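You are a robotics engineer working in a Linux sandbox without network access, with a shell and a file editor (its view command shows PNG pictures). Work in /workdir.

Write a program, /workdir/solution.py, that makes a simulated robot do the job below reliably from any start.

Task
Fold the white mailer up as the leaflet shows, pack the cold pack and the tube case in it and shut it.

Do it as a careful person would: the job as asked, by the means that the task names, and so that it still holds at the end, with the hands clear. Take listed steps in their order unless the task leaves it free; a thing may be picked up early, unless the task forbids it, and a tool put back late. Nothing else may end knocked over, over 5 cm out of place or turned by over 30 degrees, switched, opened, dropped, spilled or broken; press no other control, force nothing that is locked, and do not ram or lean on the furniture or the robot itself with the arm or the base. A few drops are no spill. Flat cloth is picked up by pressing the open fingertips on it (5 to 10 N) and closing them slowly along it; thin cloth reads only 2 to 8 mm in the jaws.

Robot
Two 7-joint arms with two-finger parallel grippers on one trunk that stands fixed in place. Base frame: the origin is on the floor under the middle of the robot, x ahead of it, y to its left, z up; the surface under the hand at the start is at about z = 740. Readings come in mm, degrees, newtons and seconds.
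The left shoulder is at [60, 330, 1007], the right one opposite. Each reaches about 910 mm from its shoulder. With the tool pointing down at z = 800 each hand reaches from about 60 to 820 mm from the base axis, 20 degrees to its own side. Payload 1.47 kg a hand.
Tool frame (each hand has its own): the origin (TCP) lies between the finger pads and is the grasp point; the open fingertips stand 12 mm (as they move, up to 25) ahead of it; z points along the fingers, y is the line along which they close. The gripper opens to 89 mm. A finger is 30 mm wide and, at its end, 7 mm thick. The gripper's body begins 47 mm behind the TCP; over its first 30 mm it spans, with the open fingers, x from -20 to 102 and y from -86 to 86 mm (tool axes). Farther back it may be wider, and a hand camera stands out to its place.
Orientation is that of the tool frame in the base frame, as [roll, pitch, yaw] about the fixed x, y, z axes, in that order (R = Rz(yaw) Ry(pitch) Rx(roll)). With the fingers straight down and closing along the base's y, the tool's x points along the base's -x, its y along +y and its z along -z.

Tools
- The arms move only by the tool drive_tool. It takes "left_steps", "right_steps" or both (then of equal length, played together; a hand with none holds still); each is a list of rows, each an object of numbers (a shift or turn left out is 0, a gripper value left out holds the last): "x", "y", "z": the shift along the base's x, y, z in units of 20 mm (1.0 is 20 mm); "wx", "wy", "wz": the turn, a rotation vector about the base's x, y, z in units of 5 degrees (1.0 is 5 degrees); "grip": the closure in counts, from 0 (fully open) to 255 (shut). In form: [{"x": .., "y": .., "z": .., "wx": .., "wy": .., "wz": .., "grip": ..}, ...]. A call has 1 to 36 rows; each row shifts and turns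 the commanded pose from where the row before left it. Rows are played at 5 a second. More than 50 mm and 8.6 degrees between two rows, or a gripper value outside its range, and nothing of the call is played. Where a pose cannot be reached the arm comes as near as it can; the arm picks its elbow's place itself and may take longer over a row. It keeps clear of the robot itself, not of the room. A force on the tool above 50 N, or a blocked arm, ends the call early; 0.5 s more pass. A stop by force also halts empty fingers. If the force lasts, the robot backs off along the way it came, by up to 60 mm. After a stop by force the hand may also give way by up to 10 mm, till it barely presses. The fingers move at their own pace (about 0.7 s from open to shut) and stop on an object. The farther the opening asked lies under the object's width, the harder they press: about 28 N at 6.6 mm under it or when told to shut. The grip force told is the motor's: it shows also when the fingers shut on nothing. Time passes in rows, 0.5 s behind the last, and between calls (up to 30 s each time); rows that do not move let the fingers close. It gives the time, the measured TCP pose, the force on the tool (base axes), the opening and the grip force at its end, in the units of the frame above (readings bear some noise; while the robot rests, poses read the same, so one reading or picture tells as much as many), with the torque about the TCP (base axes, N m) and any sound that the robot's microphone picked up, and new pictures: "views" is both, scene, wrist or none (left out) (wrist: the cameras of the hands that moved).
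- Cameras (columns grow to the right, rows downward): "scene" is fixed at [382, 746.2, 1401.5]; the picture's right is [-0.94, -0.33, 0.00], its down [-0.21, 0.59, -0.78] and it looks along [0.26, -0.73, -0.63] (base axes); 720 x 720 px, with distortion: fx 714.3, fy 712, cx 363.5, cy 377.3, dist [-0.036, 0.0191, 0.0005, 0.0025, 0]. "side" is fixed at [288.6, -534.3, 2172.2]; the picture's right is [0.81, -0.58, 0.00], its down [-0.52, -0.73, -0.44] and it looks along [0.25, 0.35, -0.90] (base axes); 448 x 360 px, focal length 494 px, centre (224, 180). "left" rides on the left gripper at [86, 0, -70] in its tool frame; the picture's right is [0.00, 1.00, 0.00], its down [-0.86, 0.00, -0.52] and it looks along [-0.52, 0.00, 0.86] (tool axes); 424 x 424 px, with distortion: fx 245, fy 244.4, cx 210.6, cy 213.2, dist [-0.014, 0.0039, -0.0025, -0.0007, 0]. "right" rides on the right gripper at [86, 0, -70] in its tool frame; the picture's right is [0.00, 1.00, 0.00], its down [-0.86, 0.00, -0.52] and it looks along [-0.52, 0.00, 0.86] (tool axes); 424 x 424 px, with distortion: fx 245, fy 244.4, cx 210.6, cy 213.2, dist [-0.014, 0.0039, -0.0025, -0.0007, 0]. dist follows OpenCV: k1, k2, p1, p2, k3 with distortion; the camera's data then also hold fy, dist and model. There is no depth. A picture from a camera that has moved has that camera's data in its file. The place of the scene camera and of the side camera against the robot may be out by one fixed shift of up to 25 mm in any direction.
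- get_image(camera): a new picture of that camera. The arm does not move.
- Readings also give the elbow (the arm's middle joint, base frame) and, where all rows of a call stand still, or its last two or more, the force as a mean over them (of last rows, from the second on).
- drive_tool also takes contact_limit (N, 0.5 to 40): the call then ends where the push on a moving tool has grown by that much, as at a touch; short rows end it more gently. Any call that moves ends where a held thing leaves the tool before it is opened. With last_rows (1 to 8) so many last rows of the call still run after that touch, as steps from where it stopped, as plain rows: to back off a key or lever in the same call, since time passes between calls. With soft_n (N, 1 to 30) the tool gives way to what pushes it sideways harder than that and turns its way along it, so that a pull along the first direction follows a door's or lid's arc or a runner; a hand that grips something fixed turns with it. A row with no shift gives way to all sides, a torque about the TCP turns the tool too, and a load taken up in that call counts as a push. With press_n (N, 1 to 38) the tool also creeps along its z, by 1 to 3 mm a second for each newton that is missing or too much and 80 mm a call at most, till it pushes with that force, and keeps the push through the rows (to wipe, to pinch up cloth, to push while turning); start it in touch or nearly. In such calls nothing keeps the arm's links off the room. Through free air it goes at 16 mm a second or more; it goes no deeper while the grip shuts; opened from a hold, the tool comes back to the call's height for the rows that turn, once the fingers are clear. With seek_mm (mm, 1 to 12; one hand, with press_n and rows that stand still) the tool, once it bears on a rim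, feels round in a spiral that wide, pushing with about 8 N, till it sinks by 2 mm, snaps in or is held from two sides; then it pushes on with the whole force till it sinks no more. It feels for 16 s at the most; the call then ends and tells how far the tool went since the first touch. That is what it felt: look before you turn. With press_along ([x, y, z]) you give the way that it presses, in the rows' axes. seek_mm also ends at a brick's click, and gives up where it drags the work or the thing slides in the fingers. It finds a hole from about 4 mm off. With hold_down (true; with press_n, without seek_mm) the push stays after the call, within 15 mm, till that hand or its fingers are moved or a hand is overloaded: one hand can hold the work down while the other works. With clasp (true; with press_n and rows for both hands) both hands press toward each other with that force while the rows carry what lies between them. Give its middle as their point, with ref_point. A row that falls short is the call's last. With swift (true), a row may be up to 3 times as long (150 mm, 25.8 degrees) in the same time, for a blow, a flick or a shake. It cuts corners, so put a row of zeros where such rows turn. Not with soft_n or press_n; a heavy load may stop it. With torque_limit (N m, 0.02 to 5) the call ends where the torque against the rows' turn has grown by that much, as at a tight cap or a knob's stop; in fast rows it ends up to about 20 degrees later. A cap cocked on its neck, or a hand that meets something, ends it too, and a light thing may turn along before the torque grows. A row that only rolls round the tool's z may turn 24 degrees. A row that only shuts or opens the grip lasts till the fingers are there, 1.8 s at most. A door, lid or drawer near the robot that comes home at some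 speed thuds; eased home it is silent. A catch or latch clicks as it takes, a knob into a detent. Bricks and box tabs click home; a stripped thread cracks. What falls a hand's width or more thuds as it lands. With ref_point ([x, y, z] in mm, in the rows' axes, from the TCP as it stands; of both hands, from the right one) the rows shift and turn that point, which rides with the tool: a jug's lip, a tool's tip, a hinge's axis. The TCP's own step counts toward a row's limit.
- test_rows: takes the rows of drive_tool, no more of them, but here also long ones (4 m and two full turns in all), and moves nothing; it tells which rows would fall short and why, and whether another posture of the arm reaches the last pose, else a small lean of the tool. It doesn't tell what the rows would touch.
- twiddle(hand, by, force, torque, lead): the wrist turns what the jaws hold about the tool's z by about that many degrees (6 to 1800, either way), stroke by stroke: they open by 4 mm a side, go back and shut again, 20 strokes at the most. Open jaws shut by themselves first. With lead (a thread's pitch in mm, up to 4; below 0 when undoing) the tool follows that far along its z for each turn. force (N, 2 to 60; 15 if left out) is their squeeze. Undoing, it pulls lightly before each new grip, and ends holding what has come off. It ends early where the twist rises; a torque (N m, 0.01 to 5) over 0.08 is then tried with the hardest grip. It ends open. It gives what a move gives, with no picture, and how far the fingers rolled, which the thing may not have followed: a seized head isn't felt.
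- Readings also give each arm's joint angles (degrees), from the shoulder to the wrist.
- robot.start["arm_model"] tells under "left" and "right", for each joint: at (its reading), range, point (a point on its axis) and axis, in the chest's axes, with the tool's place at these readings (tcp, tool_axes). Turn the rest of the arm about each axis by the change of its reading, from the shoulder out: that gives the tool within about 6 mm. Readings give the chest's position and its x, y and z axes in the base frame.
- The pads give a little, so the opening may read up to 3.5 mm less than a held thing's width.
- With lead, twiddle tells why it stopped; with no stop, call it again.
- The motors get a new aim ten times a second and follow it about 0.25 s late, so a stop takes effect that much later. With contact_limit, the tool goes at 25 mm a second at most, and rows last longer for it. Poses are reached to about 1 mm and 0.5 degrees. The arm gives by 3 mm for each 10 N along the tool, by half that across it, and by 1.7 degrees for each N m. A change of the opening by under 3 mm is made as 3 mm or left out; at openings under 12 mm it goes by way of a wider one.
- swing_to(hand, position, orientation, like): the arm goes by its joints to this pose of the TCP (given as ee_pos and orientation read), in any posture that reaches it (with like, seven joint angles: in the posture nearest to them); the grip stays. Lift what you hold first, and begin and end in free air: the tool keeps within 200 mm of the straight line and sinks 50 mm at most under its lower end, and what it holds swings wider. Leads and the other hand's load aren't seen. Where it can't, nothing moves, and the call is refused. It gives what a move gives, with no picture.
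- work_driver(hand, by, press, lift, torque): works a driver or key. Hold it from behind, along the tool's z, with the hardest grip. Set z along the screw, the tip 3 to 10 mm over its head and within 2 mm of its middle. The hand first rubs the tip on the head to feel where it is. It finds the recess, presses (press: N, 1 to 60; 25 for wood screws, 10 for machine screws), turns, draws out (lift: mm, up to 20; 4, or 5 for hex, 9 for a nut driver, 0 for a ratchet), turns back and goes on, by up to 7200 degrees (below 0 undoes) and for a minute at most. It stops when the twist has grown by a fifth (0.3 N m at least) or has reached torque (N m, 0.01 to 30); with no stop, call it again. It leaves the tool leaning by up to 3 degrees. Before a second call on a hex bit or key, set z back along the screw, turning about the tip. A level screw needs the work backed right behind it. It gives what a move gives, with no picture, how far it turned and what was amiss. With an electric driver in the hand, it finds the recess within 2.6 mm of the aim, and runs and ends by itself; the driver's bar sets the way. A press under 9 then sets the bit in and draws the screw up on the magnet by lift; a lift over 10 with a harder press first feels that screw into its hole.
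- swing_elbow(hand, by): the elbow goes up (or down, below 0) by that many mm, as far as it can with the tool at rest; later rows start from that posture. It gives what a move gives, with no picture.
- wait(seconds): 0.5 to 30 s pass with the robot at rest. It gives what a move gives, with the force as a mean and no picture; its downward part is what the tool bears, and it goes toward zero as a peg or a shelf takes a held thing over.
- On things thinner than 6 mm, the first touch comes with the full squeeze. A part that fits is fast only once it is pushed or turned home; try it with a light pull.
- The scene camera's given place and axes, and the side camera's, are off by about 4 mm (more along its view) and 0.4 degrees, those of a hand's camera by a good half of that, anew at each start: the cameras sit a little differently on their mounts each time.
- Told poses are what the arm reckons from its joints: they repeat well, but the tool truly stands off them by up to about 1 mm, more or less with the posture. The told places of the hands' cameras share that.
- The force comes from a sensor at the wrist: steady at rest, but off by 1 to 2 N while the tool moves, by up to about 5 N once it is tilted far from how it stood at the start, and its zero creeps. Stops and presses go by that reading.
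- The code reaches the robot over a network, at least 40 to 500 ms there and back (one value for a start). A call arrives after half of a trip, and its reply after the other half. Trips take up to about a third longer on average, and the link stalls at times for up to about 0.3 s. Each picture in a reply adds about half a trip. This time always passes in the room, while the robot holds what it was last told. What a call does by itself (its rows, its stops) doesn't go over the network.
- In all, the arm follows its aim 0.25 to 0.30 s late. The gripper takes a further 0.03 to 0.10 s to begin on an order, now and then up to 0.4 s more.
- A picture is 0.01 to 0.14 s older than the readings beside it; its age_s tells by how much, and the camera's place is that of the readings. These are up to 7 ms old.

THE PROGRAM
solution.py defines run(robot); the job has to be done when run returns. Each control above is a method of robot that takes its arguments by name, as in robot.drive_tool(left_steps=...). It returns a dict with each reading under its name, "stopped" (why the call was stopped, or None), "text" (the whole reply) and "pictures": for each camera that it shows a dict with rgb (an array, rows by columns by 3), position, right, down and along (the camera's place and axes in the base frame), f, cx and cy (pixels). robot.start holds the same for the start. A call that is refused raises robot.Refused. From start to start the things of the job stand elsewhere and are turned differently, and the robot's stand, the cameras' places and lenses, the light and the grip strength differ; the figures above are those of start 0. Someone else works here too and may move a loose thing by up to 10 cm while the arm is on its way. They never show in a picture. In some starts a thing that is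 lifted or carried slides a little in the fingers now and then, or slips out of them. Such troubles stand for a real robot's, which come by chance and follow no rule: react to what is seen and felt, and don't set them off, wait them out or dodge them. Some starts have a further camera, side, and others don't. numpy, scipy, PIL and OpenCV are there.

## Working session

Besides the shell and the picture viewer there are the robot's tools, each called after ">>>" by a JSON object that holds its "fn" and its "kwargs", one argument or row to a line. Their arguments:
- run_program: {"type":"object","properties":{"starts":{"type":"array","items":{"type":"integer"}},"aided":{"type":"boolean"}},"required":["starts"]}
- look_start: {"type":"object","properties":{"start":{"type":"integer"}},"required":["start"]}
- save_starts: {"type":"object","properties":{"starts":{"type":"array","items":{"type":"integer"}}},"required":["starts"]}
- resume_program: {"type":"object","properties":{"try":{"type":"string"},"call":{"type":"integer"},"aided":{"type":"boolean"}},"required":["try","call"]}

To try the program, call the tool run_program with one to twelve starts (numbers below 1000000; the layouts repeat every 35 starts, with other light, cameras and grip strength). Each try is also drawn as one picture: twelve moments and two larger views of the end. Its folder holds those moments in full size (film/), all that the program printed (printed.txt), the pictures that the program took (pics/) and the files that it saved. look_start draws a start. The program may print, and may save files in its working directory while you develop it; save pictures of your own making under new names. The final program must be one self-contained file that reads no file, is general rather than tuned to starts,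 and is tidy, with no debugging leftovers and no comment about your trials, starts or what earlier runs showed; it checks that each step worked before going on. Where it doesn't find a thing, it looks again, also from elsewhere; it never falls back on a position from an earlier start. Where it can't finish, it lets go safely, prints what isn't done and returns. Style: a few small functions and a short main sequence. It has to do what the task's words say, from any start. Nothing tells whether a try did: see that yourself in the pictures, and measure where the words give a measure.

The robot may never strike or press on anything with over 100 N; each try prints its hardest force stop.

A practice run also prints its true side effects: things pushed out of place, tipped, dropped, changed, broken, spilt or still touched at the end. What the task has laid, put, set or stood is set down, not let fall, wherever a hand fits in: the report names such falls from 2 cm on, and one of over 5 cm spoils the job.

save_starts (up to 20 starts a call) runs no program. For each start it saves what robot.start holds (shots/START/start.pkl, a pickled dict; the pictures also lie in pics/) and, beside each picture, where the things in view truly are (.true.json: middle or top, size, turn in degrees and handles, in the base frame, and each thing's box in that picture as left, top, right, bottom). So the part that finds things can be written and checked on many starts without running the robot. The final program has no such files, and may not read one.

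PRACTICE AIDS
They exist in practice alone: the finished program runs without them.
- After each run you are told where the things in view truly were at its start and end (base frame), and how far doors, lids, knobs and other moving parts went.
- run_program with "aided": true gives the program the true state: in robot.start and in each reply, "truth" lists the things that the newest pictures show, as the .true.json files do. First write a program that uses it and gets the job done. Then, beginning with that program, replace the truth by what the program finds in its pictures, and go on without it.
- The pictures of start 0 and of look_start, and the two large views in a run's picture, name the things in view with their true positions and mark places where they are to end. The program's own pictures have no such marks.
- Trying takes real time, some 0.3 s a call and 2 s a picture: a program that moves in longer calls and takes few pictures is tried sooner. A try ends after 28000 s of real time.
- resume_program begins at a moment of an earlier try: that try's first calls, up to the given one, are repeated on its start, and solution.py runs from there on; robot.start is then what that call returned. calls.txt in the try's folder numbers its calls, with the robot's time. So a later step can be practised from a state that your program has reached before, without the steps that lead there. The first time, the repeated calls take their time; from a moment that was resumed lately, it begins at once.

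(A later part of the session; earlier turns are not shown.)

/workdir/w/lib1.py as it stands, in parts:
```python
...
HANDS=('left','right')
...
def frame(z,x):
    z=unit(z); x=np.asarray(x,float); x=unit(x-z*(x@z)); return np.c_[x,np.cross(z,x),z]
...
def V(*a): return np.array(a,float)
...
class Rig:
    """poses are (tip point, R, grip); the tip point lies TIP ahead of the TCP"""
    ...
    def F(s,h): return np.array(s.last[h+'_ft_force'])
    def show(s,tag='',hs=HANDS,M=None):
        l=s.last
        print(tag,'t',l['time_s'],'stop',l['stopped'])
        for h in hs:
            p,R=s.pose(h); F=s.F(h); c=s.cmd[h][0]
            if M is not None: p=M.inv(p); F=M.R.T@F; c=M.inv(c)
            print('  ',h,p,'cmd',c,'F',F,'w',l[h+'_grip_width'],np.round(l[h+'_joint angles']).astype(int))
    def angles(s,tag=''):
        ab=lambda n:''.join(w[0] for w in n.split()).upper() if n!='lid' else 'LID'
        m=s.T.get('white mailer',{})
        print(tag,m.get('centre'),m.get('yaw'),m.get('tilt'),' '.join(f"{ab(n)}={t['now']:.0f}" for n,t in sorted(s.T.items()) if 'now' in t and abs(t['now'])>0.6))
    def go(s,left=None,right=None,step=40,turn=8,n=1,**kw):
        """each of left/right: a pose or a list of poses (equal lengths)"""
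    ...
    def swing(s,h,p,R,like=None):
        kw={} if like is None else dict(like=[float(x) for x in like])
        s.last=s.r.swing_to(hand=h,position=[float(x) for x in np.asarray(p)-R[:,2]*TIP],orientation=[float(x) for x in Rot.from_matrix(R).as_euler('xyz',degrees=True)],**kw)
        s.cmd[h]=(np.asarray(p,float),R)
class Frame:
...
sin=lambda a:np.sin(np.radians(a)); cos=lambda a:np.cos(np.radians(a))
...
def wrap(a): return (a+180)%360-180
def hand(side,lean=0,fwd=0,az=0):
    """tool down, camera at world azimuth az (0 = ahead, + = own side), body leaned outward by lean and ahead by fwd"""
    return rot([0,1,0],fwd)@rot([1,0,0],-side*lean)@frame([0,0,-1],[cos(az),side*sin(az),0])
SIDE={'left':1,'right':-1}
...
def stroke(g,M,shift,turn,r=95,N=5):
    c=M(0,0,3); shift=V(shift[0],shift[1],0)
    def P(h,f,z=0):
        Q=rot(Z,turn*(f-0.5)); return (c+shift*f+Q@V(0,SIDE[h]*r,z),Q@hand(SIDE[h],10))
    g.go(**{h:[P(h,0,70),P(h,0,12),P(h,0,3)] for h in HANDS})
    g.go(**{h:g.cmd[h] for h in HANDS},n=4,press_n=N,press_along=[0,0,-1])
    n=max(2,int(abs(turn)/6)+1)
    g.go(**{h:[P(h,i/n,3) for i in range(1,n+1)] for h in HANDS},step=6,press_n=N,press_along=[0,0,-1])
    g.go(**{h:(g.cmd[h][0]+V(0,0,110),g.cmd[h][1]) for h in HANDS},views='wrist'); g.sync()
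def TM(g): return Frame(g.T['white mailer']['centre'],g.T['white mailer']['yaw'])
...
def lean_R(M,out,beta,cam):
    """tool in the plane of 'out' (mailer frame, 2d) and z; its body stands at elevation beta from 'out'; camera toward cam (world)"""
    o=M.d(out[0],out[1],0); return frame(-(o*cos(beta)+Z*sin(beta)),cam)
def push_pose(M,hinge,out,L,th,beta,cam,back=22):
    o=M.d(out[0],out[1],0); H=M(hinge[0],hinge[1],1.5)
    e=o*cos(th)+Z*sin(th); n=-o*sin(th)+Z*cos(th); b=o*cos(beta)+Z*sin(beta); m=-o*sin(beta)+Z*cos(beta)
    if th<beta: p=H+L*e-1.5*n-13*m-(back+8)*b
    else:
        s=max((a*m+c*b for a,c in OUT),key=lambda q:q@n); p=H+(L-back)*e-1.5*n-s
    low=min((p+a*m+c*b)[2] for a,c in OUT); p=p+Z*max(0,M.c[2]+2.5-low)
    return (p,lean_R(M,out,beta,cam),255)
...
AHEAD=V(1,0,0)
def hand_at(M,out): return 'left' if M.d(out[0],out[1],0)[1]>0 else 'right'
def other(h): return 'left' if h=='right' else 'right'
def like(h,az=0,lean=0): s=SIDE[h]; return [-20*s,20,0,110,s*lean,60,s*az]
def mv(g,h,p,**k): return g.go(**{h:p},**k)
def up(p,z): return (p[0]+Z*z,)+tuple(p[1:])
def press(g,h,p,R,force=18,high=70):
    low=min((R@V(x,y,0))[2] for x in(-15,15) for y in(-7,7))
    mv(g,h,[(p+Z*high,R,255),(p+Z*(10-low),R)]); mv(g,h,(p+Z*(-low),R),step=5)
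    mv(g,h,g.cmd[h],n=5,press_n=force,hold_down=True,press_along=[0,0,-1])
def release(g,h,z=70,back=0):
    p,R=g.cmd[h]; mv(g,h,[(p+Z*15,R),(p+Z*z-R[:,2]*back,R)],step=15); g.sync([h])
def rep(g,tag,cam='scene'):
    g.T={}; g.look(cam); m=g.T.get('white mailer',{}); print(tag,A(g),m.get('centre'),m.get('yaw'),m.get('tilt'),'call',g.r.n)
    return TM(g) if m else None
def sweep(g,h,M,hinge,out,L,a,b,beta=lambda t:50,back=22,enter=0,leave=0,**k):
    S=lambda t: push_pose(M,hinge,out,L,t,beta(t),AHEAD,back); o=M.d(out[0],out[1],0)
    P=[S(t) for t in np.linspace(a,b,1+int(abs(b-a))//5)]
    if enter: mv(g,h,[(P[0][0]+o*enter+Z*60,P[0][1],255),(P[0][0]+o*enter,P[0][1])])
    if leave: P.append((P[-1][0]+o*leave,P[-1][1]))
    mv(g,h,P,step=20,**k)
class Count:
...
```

```bash
cd /workdir
python3 - <<'EOF'
s=open('w/lib1.py').read()
s=s.replace("c=M(0,0,3); shift=V(shift[0],shift[1],0)","shift=V(shift[0],shift[1],0); c=M(15*np.sign(M.R[0,0])*(abs(turn)<25),0,3)-0.21*shift")
s=s.replace("def push_pose(M,hinge,out,L,th,beta,cam,back=22):","def push_pose(M,hinge,out,L,th,beta,cam,back=22,floor=2.5,tilt=0):")
s=s.replace("p=p+Z*max(0,M.c[2]+2.5-low)","p=p+Z*max(0,M.c[2]+floor-low)")
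s=s.replace("back=22,enter=0,leave=0,**k):","back=22,enter=0,leave=0,floor=2.5,**k):").replace("beta(t),AHEAD,back);","beta(t),AHEAD,back,floor);")
s=s.replace("return frame(-(o*cos(beta)+Z*sin(beta)),cam)","t=np.cross(Z,o); return frame(-(o*cos(beta)+Z*sin(beta)),t*np.sign(t@cam))")
s=s.replace("P[0][0]+o*enter+Z*60","P[0][0]+o*enter+Z*(60+max(0,740-P[0][0][2]))")
open('w/lib1.py','w').write(s)
EOF
cat w/lib1.py > solution.py; cat >> solution.py <<'EOF'

def run(robot):
    g=Rig(Count(robot,14)); M=Frame((569,-99),2); s=1; edge=390; goal=V(edge+45,-80*s,740)
    g.go(**{h:(V(500,SIDE[h]*100-80,860),hand(SIDE[h],10),255) for h in HANDS})
    for k in range(7):
        d=wrap(90-85*s-M.yaw); sh=goal-M.c
        if abs(d)<2 and abs(sh[0])<7 and abs(sh[1])<30: break
        sh=sh/0.6; sh*=min(1,130/np.linalg.norm(sh))
        stroke(g,M,sh,np.clip(d/0.55,-100,100)); g.angles(); M=TM(g)
    lid=hand_at(M,(0,1)); fr=other(lid); RF=hand(SIDE[fr],35); RL=hand(SIDE[lid],35)
    lane=lambda v:(edge-32-M(0,v,0)[0])/M.R[0,0]
    print('lanes',lane(-116),lane(278),'call',g.r.n)
    g.swing(lid,M(0,60,130),RL,like=like(lid,0,35)); g.swing(fr,M(lane(-116),-160,110),RF,like=like(fr,0,35))
    press(g,lid,M(-10*s,15,3),hand(SIDE[lid],40),20); M=rep(g,'held'); u=lane(-116)
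    sweep(g,fr,M,(u,-54),(0,-1),62.5,-5,30,back=17,enter=40,floor=-99); rep(g,30); g.show(M=M)
    sweep(g,fr,M,(u,-54),(0,-1),62.5,30,90,back=17); rep(g,90); print(M.R.T@g.F(fr))
    sweep(g,fr,M,(u,-54),(0,-1),62.5,90,160,back=17); rep(g,160); g.show(M=M)
    sweep(g,fr,M,(u,-54),(0,-1),62.5,160,80,back=17,leave=30); M=rep(g,'rest')
    release(g,lid); release(g,fr)
    press(g,fr,M(-10*s,-10,3),hand(SIDE[fr],15),20,100); M=rep(g,'held'); u=lane(278)
    sweep(g,lid,M,(u,54),(0,1),223,-4,45,enter=40,floor=-99); rep(g,45); g.show(M=M)
    sweep(g,lid,M,(u,54),(0,1),223,45,95); rep(g,95); print(M.R.T@g.F(lid))
    sweep(g,lid,M,(u,54),(0,1),223,95,40,leave=40); rep(g,'rest')
EOF
```

```text
(no output)
```

>>> {"fn": "resume_program", "kwargs": {
  "try": "027_start3",
  "call": 14,
  "aided": true
}}

```text
start 3: the program ran to its end; ended at 144 s after 41 calls; force stops 1, the hardest at 50 N; side effects: mailer is still touched; mailer front is still touched; picture: runs/028_start3/film.png
truly, at the start (base frame, mm): white mailer middle [531.0, 42.0, 741.0], turned -79.0 degrees; cold pack middle [663.0, 307.0, 748.0], turned -65.0 degrees; white mailer inside top [535.0, 43.0, 743.0], turned -79.0 degrees; tube case middle [711.0, -303.0, 751.0], turned -125.0 degrees
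truly, at the end (base frame, mm): white mailer middle [443.0, -50.0, 741.0], turned -3.0 degrees; cold pack middle [663.0, 307.0, 748.0], turned -65.0 degrees; white mailer inside top [444.0, -46.0, 743.0], turned -3.0 degrees; tube case middle [711.0, -303.0, 751.0], turned -125.0 degrees; white mailer front wall middle [439.0, -125.0, 764.0], turned to 46.9 degrees (shut 90.0, open 0.0); white mailer left front ear middle [326.0, -120.0, 762.0], turned to -2.6 degrees (shut 90.0, open 0.0); white mailer right front ear middle [553.0, -132.0, 762.0], turned to -5.7 degrees (shut 90.0, open 0.0); white mailer left outer wall middle [318.0, -44.0, 740.0], turned to -1.7 degrees (shut 90.0, open 0.0); white mailer back wall middle [448.0, 35.0, 742.0], turned to -0.1 degrees (shut 90.0, open 0.0); white mailer right outer wall middle [568.0, -57.0, 742.0], turned to -0.0 degrees (shut 90.0, open 0.0); white mailer left lid wing middle [347.0, 125.0, 742.0], turned to 0.2 degrees (shut 90.0, open 0.0); white mailer left wall top middle [284.0, -42.0, 739.0], turned to -0.0 degrees (shut 90.0, open 0.0); white mailer tuck flap middle [456.0, 199.0, 742.0], turned to -0.0 degrees (shut 90.0, open 0.0); white mailer left back ear middle [334.0, 40.0, 741.0], turned to 0.1 degrees (shut 90.0, open 0.0); white mailer right wall top middle [603.0, -58.0, 742.0], turned to 0.7 degrees (shut 90.0, open 0.0); white mailer lid middle [452.0, 119.0, 742.0], turned to -0.0 degrees (shut 90.0, open 0.0)
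truly, parts that move: white mailer left inner wall turns from 90 (shut) to 0 (open) degrees: 0 at the start, 0 to 0 on the way, -0 at the end; white mailer left wall top turns from 90 (shut) to 0 (open) degrees: 0 at the start, 0 to 0 on the way, -0 at the end; white mailer left outer wall turns from 90 (shut) to 0 (open) degrees: -0 at the start, -2 to -0 on the way, -1.7 at the end; white mailer left back ear turns from 90 (shut) to 0 (open) degrees: 0 at the start, 0 to 0.1 on the way, 0.1 at the end; white mailer left front ear turns from 90 (shut) to 0 (open) degrees: -0 at the start, -15.3 to 0.8 on the way, -2.6 at the end; white mailer left lid wing turns from 90 (shut) to 0 (open) degrees: 0 at the start, 0 to 0.2 on the way, 0.2 at the end; white mailer back wall turns from 90 (shut) to 0 (open) degrees: -0 at the start, -0.1 to 0.6 on the way, -0.1 at the end; white mailer lid turns from 90 (shut) to 0 (open) degrees: -0 at the start, -0.1 to -0 on the way, -0 at the end
 [478.0, -86.0, 742.0] 6.0 0 RFE=1 RWT=1
 [427.0, -79.0, 742.0] 6.0 0 RFE=1 RWT=1
 [439.0, -80.0, 742.0] 4.0 0 RFE=1 RWT=1
lanes -89.30930393002212 -61.75814002427905 call 27
held  [440.0, -81.0, 741.0] 4.0 0 call 33
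30 FW=29 [440.0, -81.0, 742.0] 4.0 1 call 36
 t 97.8 stop None
   left [-9.5 15.2  5.6] cmd [-10.9  16.1   7.5] F [-3.4  4.3 19.4] w 0.0 [  7  31  36 126  78  15 -40]
   right [ -89.9 -103.6    3.6] cmd [ -90.3 -102.8    3.9] F [-0.2 -2.6 -3. ] w 0.0 [ 102  -28 -103  159   34   23  -39]
90 FW=89 [440.0, -81.0, 741.0] 4.0 0 call 38
[-0.2 -2.9 -2. ]
160 FW=144 LFE=-15 LOW=-2 RFE=-20 [440.0, -80.0, 744.0] -1.0 3 call 40
 t 106.8 stop None
   left [-6.6 16.6  7.1] cmd [-10.9  16.1   7.5] F [-0.6  5.9 20.6] w 0.0 [  7  30  36 126  78  15 -40]
   right [-89.7 -10.2  28.5] cmd [-90.3  -6.4  23. ] F [ -5.2 -13.1  19.5] w 0.0 [114 -30 -95 158  44  14 -30]
rest FW=79 LFE=-3 LOW=-2 RFE=-7 [440.0, -80.0, 741.0] -2.0 0 call 42
STOP stopped in row 7 (right hand): the force on the tool passed its limit at 50 N (the readings are from after the stop); the commanded pose is now the measured one
held FW=74 LFE=-3 LOW=-2 RFE=-7 [443.0, -77.0, 741.0] -2.0 0 call 48
45 FW=70 LFE=-3 LOW=-2 RFE=-7 [444.0, -73.0, 741.0] -3.0 0 call 51
 t 133.5 stop None
   left [-95.4 203.4 126.3] cmd [-94.8 203.4 126.8] F [0.1 0.4 0. ] w 0.0 [-12 -20  23 156  62  56 -34]
   right [ -7.9 -15.7  14.4] cmd [-12.9 -13.1   4.8] F [-0.6 -6.1 19.8] w 0.0 [ 63  15 -33 138  45  28  -7]
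95 FW=47 LFE=-3 LOW=-2 RFE=-6 [442.0, -51.0, 741.0] -3.0 0 call 53
[0.1 0.4 0. ]
rest FW=47 LFE=-3 LOW=-2 RFE=-6 [443.0, -50.0, 741.0] -3.0 0 call 55
```

```bash
cd /workdir
python3 - <<'EOF'
s=open('w/lib1.py').read()
s+='''
def path(g,h,M,hinge,out,keys,enter=0,leave=0,**k):
    """keys: (angle, reach L, beta, lane); poses are filled in every 5 degrees or 20 mm"""
    K=np.array(keys,float); o=M.d(out[0],out[1],0); t=np.abs(V(out[1],out[0])); Q=[K[0]]
    for a,b in zip(K,K[1:]):
        n=int(np.ceil(max(np.abs(b-a)/V(5,20,8,20)))); Q+=[a+(b-a)*i/n for i in range(1,n+1)]
    P=[push_pose(M,V(*hinge)+t*lane,out,L,th,beta,AHEAD,20,k.get('floor',-99)) for th,L,beta,lane in Q]; k.pop('floor',0)
    if enter: mv(g,h,[(P[0][0]+o*enter+Z*(60+max(0,740-P[0][0][2])),P[0][1],255),(P[0][0]+o*enter,P[0][1])])
    if leave: P.append((P[-1][0]+o*leave,P[-1][1]))
    mv(g,h,P,step=20,**k)
'''
open('w/lib1.py','w').write(s)
EOF
cat w/lib1.py > solution.py; cat >> solution.py <<'EOF'

def run(robot):
    g=Rig(Count(robot,27)); M=Frame((439,-80),4); s=1; edge=390
    lid=hand_at(M,(0,1)); fr=other(lid)
    lane=lambda v:(edge-32-M(0,v,0)[0])/M.R[0,0]
    g.swing(fr,M(0,-60,130),hand(SIDE[fr],45),like=like(fr,0,45)); g.swing(lid,M(lane(278),320,110),hand(SIDE[lid],40),like=like(lid,0,40))
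    press(g,fr,M(-15*s,-30,3),hand(SIDE[fr],47),18); M=rep(g,'held'); u=lane(278)
    path(g,lid,M,(0,54),(0,1),[(-4,223,50,u),(10,223,50,u),(45,223,50,-20*s)],enter=40); rep(g,45); g.show(M=M)
    path(g,lid,M,(0,54),(0,1),[(45,223,50,-20*s),(100,223,50,-20*s)]); rep(g,100)
    path(g,lid,M,(0,54),(0,1),[(100,223,50,-20*s),(105,70,50,-20*s)]); rep(g,105)
    path(g,lid,M,(0,54),(0,1),[(105,70,50,-20*s),(138,70,50,-20*s)]); rep(g,138); g.show(M=M)
    path(g,lid,M,(0,54),(0,1),[(138,70,50,-20*s),(95,70,50,-20*s),(95,223,50,-20*s),(60,223,50,-20*s)],leave=30); M=rep(g,'rest')
    release(g,fr,90,60); mv(g,lid,up(g.cmd[lid],120))
    R=hand(SIDE[lid],10); mv(g,lid,(M(15*s,5,300),R))
    press(g,lid,M(15*s,5,3),R,20,100); M=rep(g,'held'); u=lane(-116)
    path(g,fr,M,(0,-54),(0,-1),[(-5,63,50,u),(35,63,50,u),(80,63,50,-40*s),(138,65,50,-40*s)],enter=40); rep(g,138); g.show(M=M)
    path(g,fr,M,(0,-54),(0,-1),[(138,65,50,-40*s),(65,63,50,-40*s)],leave=30); M=rep(g,'rest')
    release(g,lid,120); rep(g,'free')
EOF
```

```text
(no output)
```

>>> {"fn": "resume_program", "kwargs": {
  "try": "028_start3",
  "call": 27,
  "aided": true
}}

```text
start 3: the program ran to its end; ended at 151 s after 31 calls; force stops 0; side effects: none; picture: runs/029_start3/film.png
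truly, at the start (base frame, mm): white mailer middle [531.0, 42.0, 741.0], turned -79.0 degrees; cold pack middle [663.0, 307.0, 748.0], turned -65.0 degrees; white mailer inside top [535.0, 43.0, 743.0], turned -79.0 degrees; tube case middle [711.0, -303.0, 751.0], turned -125.0 degrees
truly, at the end (base frame, mm): white mailer middle [442.0, -82.0, 741.0], turned 4.0 degrees; cold pack middle [663.0, 307.0, 748.0], turned -65.0 degrees; white mailer inside top [442.0, -78.0, 743.0], turned 4.0 degrees; tube case middle [711.0, -303.0, 751.0], turned -125.0 degrees; white mailer front wall middle [446.0, -145.0, 771.0], turned to 72.4 degrees (shut 90.0, open 0.0); white mailer lid middle [435.0, 16.0, 848.0], turned to 1.1 degrees (shut 90.0, open 0.0); white mailer left front ear middle [333.0, -153.0, 770.0], turned to -1.3 degrees (shut 90.0, open 0.0); white mailer back wall middle [437.0, -16.0, 771.0], turned to 67.4 degrees (shut 90.0, open 0.0); white mailer tuck flap middle [433.0, 44.0, 923.0], turned to 1.0 degrees (shut 90.0, open 0.0); white mailer right lid wing middle [540.0, 23.0, 849.0], turned to 0.1 degrees (shut 90.0, open 0.0); white mailer left lid wing middle [330.0, 8.0, 849.0], turned to 0.2 degrees (shut 90.0, open 0.0); white mailer right back ear middle [551.0, -8.0, 769.0], turned to -1.2 degrees (shut 90.0, open 0.0); white mailer left outer wall middle [317.0, -90.0, 741.0], turned to -0.3 degrees (shut 90.0, open 0.0); white mailer right front ear middle [560.0, -137.0, 770.0], turned to -1.3 degrees (shut 90.0, open 0.0); white mailer left back ear middle [324.0, -24.0, 769.0], turned to -1.2 degrees (shut 90.0, open 0.0); white mailer right outer wall middle [567.0, -73.0, 742.0], turned to 0.0 degrees (shut 90.0, open 0.0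)
truly, parts that move: white mailer tuck flap turns from 90 (shut) to 0 (open) degrees: -0 at the start, -0 to 4.3 on the way, 1 at the end; white mailer front wall turns from 90 (shut) to 0 (open) degrees: -0 at the start, -0 to 135.4 on the way, 72.4 at the end; white mailer lid turns from 90 (shut) to 0 (open) degrees: 0 at the start, 0 to 12.2 on the way, 1.1 at the end; white mailer right front ear turns from 90 (shut) to 0 (open) degrees: 0.2 at the start, -1.8 to 1.2 on the way, -1.3 at the end; white mailer left front ear turns from 90 (shut) to 0 (open) degrees: 0.1 at the start, -1.8 to 0.1 on the way, -1.3 at the end; white mailer right outer wall turns from 90 (shut) to 0 (open) degrees: 0 at the start, 0 to 0.3 on the way, 0 at the end; white mailer left lid wing turns from 90 (shut) to 0 (open) degrees: 0.1 at the start, 0.1 to 0.2 on the way, 0.2 at the end; white mailer left outer wall turns from 90 (shut) to 0 (open) degrees: 0 at the start, -0.3 to 0 on the way, -0.3 at the end
held  [439.0, -80.0, 741.0] 4.0 0 call 33
45 BW=30 FW=4 LID=12 TF=4 [440.0, -80.0, 745.0] 4.0 4 call 36
 t 100.9 stop None
   left [-20.2 204.8 128.1] cmd [-20.  204.7 128.3] F [ 0.7  1.  -1.2] w 0.0 [-25 -15  37 150  66  53 -32]
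   right [-13.5 -29.3   7.8] cmd [-15.  -30.    8.1] F [-2.7 -1.1 18.2] w 0.0 [ 122  -44 -113  146   35   14  -33]
100 BW=93 FW=2 LID=9 TF=3 [440.0, -79.0, 742.0] 4.0 0 call 38
105 BW=102 FW=2 TF=1 [440.0, -79.0, 741.0] 4.0 0 call 40
138 BW=136 FW=2 LBE=-2 RBE=-2 TF=1 [440.0, -79.0, 741.0] 4.0 0 call 42
 t 111.6 stop None
   left [-20.6  25.3  32.3] cmd [-20.   23.2  31.6] F [-0.5  3.9  3.8] w 0.0 [-11  31  56 133  71   5 -31]
   right [-13.4 -29.3   7.1] cmd [-15.  -30.    8.1] F [-2.1 -1.3 16.7] w 0.0 [ 123  -44 -113  146   34   14  -33]
rest BW=68 FW=1 [440.0, -79.0, 741.0] 4.0 0 call 44
held BW=68 FW=1 [442.0, -82.0, 741.0] 4.0 0 call 51
138 BW=67 FW=135 LFE=-2 RFE=-2 [442.0, -82.0, 741.0] 4.0 0 call 54
 t 141.9 stop None
   left [15.5  5.5  2.9] cmd [13.2  8.1  4.2] F [-1.8  3.9 19.8] w 0.0 [  1  42  45 112 -36  34  66]
   right [-38.6 -28.3  29.4] cmd [-40.  -26.9  28.2] F [-1.7 -5.   2.7] w 0.0 [ 118  -33 -105  150   28   18  -21]
rest BW=67 FW=72 LFE=-1 RFE=-1 [443.0, -82.0, 741.0] 4.0 0 call 56
free BW=67 FW=72 LFE=-1 RFE=-1 [442.0, -82.0, 741.0] 4.0 0 call 58
```

```bash
cd /workdir; wc -l w/*.py; cat w/lib1.py
```

```text
   30 w/geo.py
   16 w/grip.py
   32 w/kin.py
   40 w/lib0.py
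  200 w/lib1.py
   12 w/mont.py
   33 w/ortho1.py
   11 w/summ.py
  374 total
import numpy as np, cv2
from scipy.spatial.transform import Rotation as Rot
np.set_printoptions(precision=1, suppress=True, linewidth=200)
HANDS=('left','right')
def unit(v):
    v=np.asarray(v,float); return v/np.linalg.norm(v)
def frame(z,x):
    z=unit(z); x=np.asarray(x,float); x=unit(x-z*(x@z)); return np.c_[x,np.cross(z,x),z]
DOWN=frame([0,0,-1],[-1,0,0])
def rot(axis,deg): return Rot.from_rotvec(unit(axis)*np.radians(deg)).as_matrix()
def rvec(R): return np.degrees(Rot.from_matrix(R).as_rotvec())
def V(*a): return np.array(a,float)
TIP=24.0
class Rig:
    """poses are (tip point, R, grip); the tip point lies TIP ahead of the TCP"""
    def __init__(s,robot):
        s.r=robot; s.last=robot.start; s.cmd={}; s.T={}
        s.sync(); s.note()
    def pose(s,h):
        R=Rot.from_euler('xyz',s.last[h+'_orientation'],degrees=True).as_matrix()
        return np.array(s.last[h+'_ee_pos'],float)+R[:,2]*TIP,R
    def sync(s,hs=HANDS):
        for h in hs: s.cmd[h]=s.pose(h)
    def note(s,l=None):
        for t in (l or s.last).get('truth',[]) or []: s.T[t['name'].replace('white mailer ','')]=t
    def look(s,*cams):
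        for c in cams: s.note(s.r.get_image(camera=c))
    def F(s,h): return np.array(s.last[h+'_ft_force'])
    def show(s,tag='',hs=HANDS,M=None):
        l=s.last
        print(tag,'t',l['time_s'],'stop',l['stopped'])
        for h in hs:
            p,R=s.pose(h); F=s.F(h); c=s.cmd[h][0]
            if M is not None: p=M.inv(p); F=M.R.T@F; c=M.inv(c)
            print('  ',h,p,'cmd',c,'F',F,'w',l[h+'_grip_width'],np.round(l[h+'_joint angles']).astype(int))
    def angles(s,tag=''):
        ab=lambda n:''.join(w[0] for w in n.split()).upper() if n!='lid' else 'LID'
        m=s.T.get('white mailer',{})
        print(tag,m.get('centre'),m.get('yaw'),m.get('tilt'),' '.join(f"{ab(n)}={t['now']:.0f}" for n,t in sorted(s.T.items()) if 'now' in t and abs(t['now'])>0.6))
    def go(s,left=None,right=None,step=40,turn=8,n=1,**kw):
        """each of left/right: a pose or a list of poses (equal lengths)"""
        W={h:(t if isinstance(t,list) else [t]) for h,t in(('left',left),('right',right)) if t is not None}
        K=max(map(len,W.values())); cur={h:s.cmd[h] for h in W}; P={h:[] for h in W}
        for k in range(K):
            D={}; m=n
            for h,w in W.items():
                t=w[min(k,len(w)-1)]; p,R=cur[h]
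                dp=np.asarray(t[0],float)-p; dw=rvec(t[1]@R.T); D[h]=(dp,dw,t[2] if len(t)>2 else None)
                m=max(m,int(np.ceil(max(np.linalg.norm(dp)/step,np.linalg.norm(dw)/turn)-1e-6)))
            for h,(dp,dw,g) in D.items():
                p,R=cur[h]
                for i in range(1,m+1): P[h].append((p+dp*i/m,Rot.from_rotvec(np.radians(dw*i/m)).as_matrix()@R,g))
                cur[h]=P[h][-1][:2]
        N=len(next(iter(P.values())))
        for a in range(0,N,36):
            args={}
            for h in P:
                rows=[]; p,R=s.cmd[h]
                for q,Q,g in P[h][a:a+36]:
                    d=(q-Q[:,2]*TIP)-(p-R[:,2]*TIP)
                    row=dict(zip(('x','y','z','wx','wy','wz'),map(float,np.r_[d/20,rvec(Q@R.T)/5])))
                    if g is not None: row['grip']=int(g)
                    rows.append(row); p,R=q,Q
                args[h+'_steps']=rows; s.cmd[h]=(p,R)
            s.last=s.r.drive_tool(**args,**kw); s.note()
            short=[l for l in s.last['text'].split('\n') if 'reach' in l or 'sound' in l or 'heard' in l or 'click' in l]
            if short: print('!!',short)
            if s.last['stopped'] and 'as much as was asked' not in s.last['stopped']: print('STOP',s.last['stopped'])
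            if s.last['stopped'] or any('reach' in l for l in short):
                s.sync(P); break
        return s.last
    def swing(s,h,p,R,like=None):
        kw={} if like is None else dict(like=[float(x) for x in like])
        s.last=s.r.swing_to(hand=h,position=[float(x) for x in np.asarray(p)-R[:,2]*TIP],orientation=[float(x) for x in Rot.from_matrix(R).as_euler('xyz',degrees=True)],**kw)
        s.cmd[h]=(np.asarray(p,float),R)
class Frame:
    def __init__(s,c,yaw):
        s.c=V(c[0],c[1],740); s.yaw=yaw; s.R=rot([0,0,1],yaw)
    def __call__(s,u,v,z): return s.c+s.R@V(u,v,z)
    def inv(s,p): return s.R.T@(p-s.c)
    def d(s,*a): return s.R@V(*a)
def true_frame(g):
    T=g.T; m=T['white mailer']; a=np.radians(m['yaw'])
    if 'left outer wall' in T and 'right outer wall' in T:
        d=np.array(T['right outer wall']['pivot'])-T['left outer wall']['pivot']; 
        return Frame(m['centre'],0.5*(m['yaw']+m['yaw']+(np.degrees(np.arctan2(d[1],d[0]))-m['yaw']+180)%360-180))
    return Frame(m['centre'],m['yaw'])
def tool(M,az,lean=0,toward=0):
    """camera side at azimuth az in the mailer frame (0=+u, 90=+v); body leaned by lean toward azimuth 'toward'"""
    R=frame([0,0,-1],[np.cos(np.radians(az)),np.sin(np.radians(az)),0])
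    t=np.radians(toward)
    if lean: R=rot([-np.sin(t),np.cos(t),0],lean)@R
    return M.R@R
def rv(a,t):
    K=np.array([[0,-a[2],a[1]],[a[2],0,-a[0]],[-a[1],a[0],0]]); return np.eye(3)+np.sin(t)*K+(1-np.cos(t))*K@K
def home(g):
    g.swing('left',V(520,330,950),frame([0,0,-1],[0,1,0]),like=[0,0,0,110,0,70,90])
    g.swing('right',V(520,-330,950),frame([0,0,-1],[0,-1,0]),like=[0,0,0,110,0,70,90])
    g.go(left=g.cmd['left']+(255,),right=g.cmd['right']+(255,),n=2)
sin=lambda a:np.sin(np.radians(a)); cos=lambda a:np.cos(np.radians(a))
def hold(g,h,p,R,force=15):
    g.go(**{h:(p,R)})
    g.go(**{h:(p-V(0,0,25),R)},step=3,contact_limit=2)
    g.go(**{h:g.cmd[h]},n=5,press_n=force,hold_down=True,press_along=[0,0,-1])

def tipz(w): return 23.6-54.3+np.sqrt(55**2-(w/2-8.9)**2)
def cnt(w): return int(round(255*(1-w/88.8)))
def at(P,R,w=0,x=0,y=0,z=0):
    """pose that puts the point (x,y,z from the fingertips' middle) at P"""
    return (np.asarray(P,float)-R@V(x,y,tipz(w)+z-TIP),R,cnt(w))
def where(g,h,w=0,x=0,y=0,z=0,cmd=False):
    p,R=g.cmd[h] if cmd else g.pose(h); return p+R@V(x,y,tipz(w)+z-TIP)
Z=V(0,0,1)
def wrap(a): return (a+180)%360-180
def hand(side,lean=0,fwd=0,az=0):
    """tool down, camera at world azimuth az (0 = ahead, + = own side), body leaned outward by lean and ahead by fwd"""
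    return rot([0,1,0],fwd)@rot([1,0,0],-side*lean)@frame([0,0,-1],[cos(az),side*sin(az),0])
SIDE={'left':1,'right':-1}
def mailer(g,*cams):
    g.look(*cams); return true_frame(g)
def stroke(g,M,shift,turn,r=95,N=5):
    shift=V(shift[0],shift[1],0); c=M(15*np.sign(M.R[0,0])*(abs(turn)<25),0,3)-0.21*shift
    def P(h,f,z=0):
        Q=rot(Z,turn*(f-0.5)); return (c+shift*f+Q@V(0,SIDE[h]*r,z),Q@hand(SIDE[h],10))
    g.go(**{h:[P(h,0,70),P(h,0,12),P(h,0,3)] for h in HANDS})
    g.go(**{h:g.cmd[h] for h in HANDS},n=4,press_n=N,press_along=[0,0,-1])
    n=max(2,int(abs(turn)/6)+1)
    g.go(**{h:[P(h,i/n,3) for i in range(1,n+1)] for h in HANDS},step=6,press_n=N,press_along=[0,0,-1])
    g.go(**{h:(g.cmd[h][0]+V(0,0,110),g.cmd[h][1]) for h in HANDS},views='wrist'); g.sync()
def TM(g): return Frame(g.T['white mailer']['centre'],g.T['white mailer']['yaw'])
LIKE={'left':[-20,20,0,110,0,70,0],'right':[20,20,0,110,0,70,0]}
def HR(M,s,lean=0,fwd=0,az=0):
    """s=+1: the hand on the mailer's +u side; as hand() with 'ahead' = -v"""
    return rot(Z,M.yaw-90)@hand(s,lean,fwd,az)
def A(g,*names):
    ab=lambda n:''.join(w[0] for w in n.split()).upper() if n!='lid' else 'LID'
    return ' '.join(f"{ab(n)}={t['now']:.0f}" for n,t in sorted(g.T.items()) if 'now' in t and abs(t['now'])>1.2 and (not names or ab(n) in names))
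OUT=np.array([(7,0),(13,8),(-7,0),(-13,8)],float)   # finger outline: (toward panel, behind tip)
def lean_R(M,out,beta,cam):
    """tool in the plane of 'out' (mailer frame, 2d) and z; its body stands at elevation beta from 'out'; camera toward cam (world)"""
    o=M.d(out[0],out[1],0); t=np.cross(Z,o); return frame(-(o*cos(beta)+Z*sin(beta)),t*np.sign(t@cam))
def push_pose(M,hinge,out,L,th,beta,cam,back=22,floor=2.5,tilt=0):
    o=M.d(out[0],out[1],0); H=M(hinge[0],hinge[1],1.5)
    e=o*cos(th)+Z*sin(th); n=-o*sin(th)+Z*cos(th); b=o*cos(beta)+Z*sin(beta); m=-o*sin(beta)+Z*cos(beta)
    if th<beta: p=H+L*e-1.5*n-13*m-(back+8)*b
    else:
        s=max((a*m+c*b for a,c in OUT),key=lambda q:q@n); p=H+(L-back)*e-1.5*n-s
    low=min((p+a*m+c*b)[2] for a,c in OUT); p=p+Z*max(0,M.c[2]+floor-low)
    return (p,lean_R(M,out,beta,cam),255)
def flick(g,h,M,hinge,out,L,pre,top,side=0):
    o=M.d(out[0],out[1],0); t=np.cross(Z,o); H=M(hinge[0],hinge[1],0)+t*side; R=frame(-Z,o)
    P=lambda r,z: at(H+o*r+Z*z,R,0,-15); W=lambda:(where(g,h,0,-15)-H)
    go=lambda p,**k:g.go(**{h:p},**k)
    go([P(L+12,40),P(L+12,5)]); f0=g.F(h); go(P(L+12,-2.5),step=3); z0=W()[2]; f1=g.F(h)-f0
    r=L-3
    while True:
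        go([P(r+8,z0-0.3),P(r,z0-0.3)],step=5); f=(g.F(h)-f0); e=W()@o
        if f@o>2.5 or r<L-14: break
        r-=3
    print('flick z0 %.1f edge %.1f r %.1f z %.1f'%(z0,e,r,W()[2]),f1,M.R.T@f)
    go([P(e-pre,z0)]+[P((e-pre)*cos(a),z0+(e-pre)*sin(a)) for a in np.arange(5,top+1,5)],step=12)
    print('  top',M.R.T@(g.F(h)-f0))
    return P

AHEAD=V(1,0,0)
def hand_at(M,out): return 'left' if M.d(out[0],out[1],0)[1]>0 else 'right'
def other(h): return 'left' if h=='right' else 'right'
def like(h,az=0,lean=0): s=SIDE[h]; return [-20*s,20,0,110,s*lean,60,s*az]
def mv(g,h,p,**k): return g.go(**{h:p},**k)
def up(p,z): return (p[0]+Z*z,)+tuple(p[1:])
def press(g,h,p,R,force=18,high=70):
    low=min((R@V(x,y,0))[2] for x in(-15,15) for y in(-7,7))
    mv(g,h,[(p+Z*high,R,255),(p+Z*(10-low),R)]); mv(g,h,(p+Z*(-low),R),step=5)
    mv(g,h,g.cmd[h],n=5,press_n=force,hold_down=True,press_along=[0,0,-1])
def release(g,h,z=70,back=0):
    p,R=g.cmd[h]; mv(g,h,[(p+Z*15,R),(p+Z*z-R[:,2]*back,R)],step=15); g.sync([h])
def rep(g,tag,cam='scene'):
    g.T={}; g.look(cam); m=g.T.get('white mailer',{}); print(tag,A(g),m.get('centre'),m.get('yaw'),m.get('tilt'),'call',g.r.n)
    return TM(g) if m else None
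def sweep(g,h,M,hinge,out,L,a,b,beta=lambda t:50,back=22,enter=0,leave=0,floor=2.5,**k):
    S=lambda t: push_pose(M,hinge,out,L,t,beta(t),AHEAD,back,floor); o=M.d(out[0],out[1],0)
    P=[S(t) for t in np.linspace(a,b,1+int(abs(b-a))//5)]
    if enter: mv(g,h,[(P[0][0]+o*enter+Z*(60+max(0,740-P[0][0][2])),P[0][1],255),(P[0][0]+o*enter,P[0][1])])
    if leave: P.append((P[-1][0]+o*leave,P[-1][1]))
    mv(g,h,P,step=20,**k)
class Count:
    def __init__(s,r,n=0): s._r=r; s.n=n; s.start=r.start; s.Refused=r.Refused
    def __getattr__(s,k):
        def f(**a): s.n+=1; return getattr(s._r,k)(**a)
        return f

def path(g,h,M,hinge,out,keys,enter=0,leave=0,**k):
    """keys: (angle, reach L, beta, lane); poses are filled in every 5 degrees or 20 mm"""
    K=np.array(keys,float); o=M.d(out[0],out[1],0); t=np.abs(V(out[1],out[0])); Q=[K[0]]
    for a,b in zip(K,K[1:]):
        n=int(np.ceil(max(np.abs(b-a)/V(5,20,8,20)))); Q+=[a+(b-a)*i/n for i in range(1,n+1)]
    P=[push_pose(M,V(*hinge)+t*lane,out,L,th,beta,AHEAD,20,k.get('floor',-99)) for th,L,beta,lane in Q]; k.pop('floor',0)
    if enter: mv(g,h,[(P[0][0]+o*enter+Z*(60+max(0,740-P[0][0][2])),P[0][1],255),(P[0][0]+o*enter,P[0][1])])
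    if leave: P.append((P[-1][0]+o*leave,P[-1][1]))
    mv(g,h,P,step=20,**k)
```

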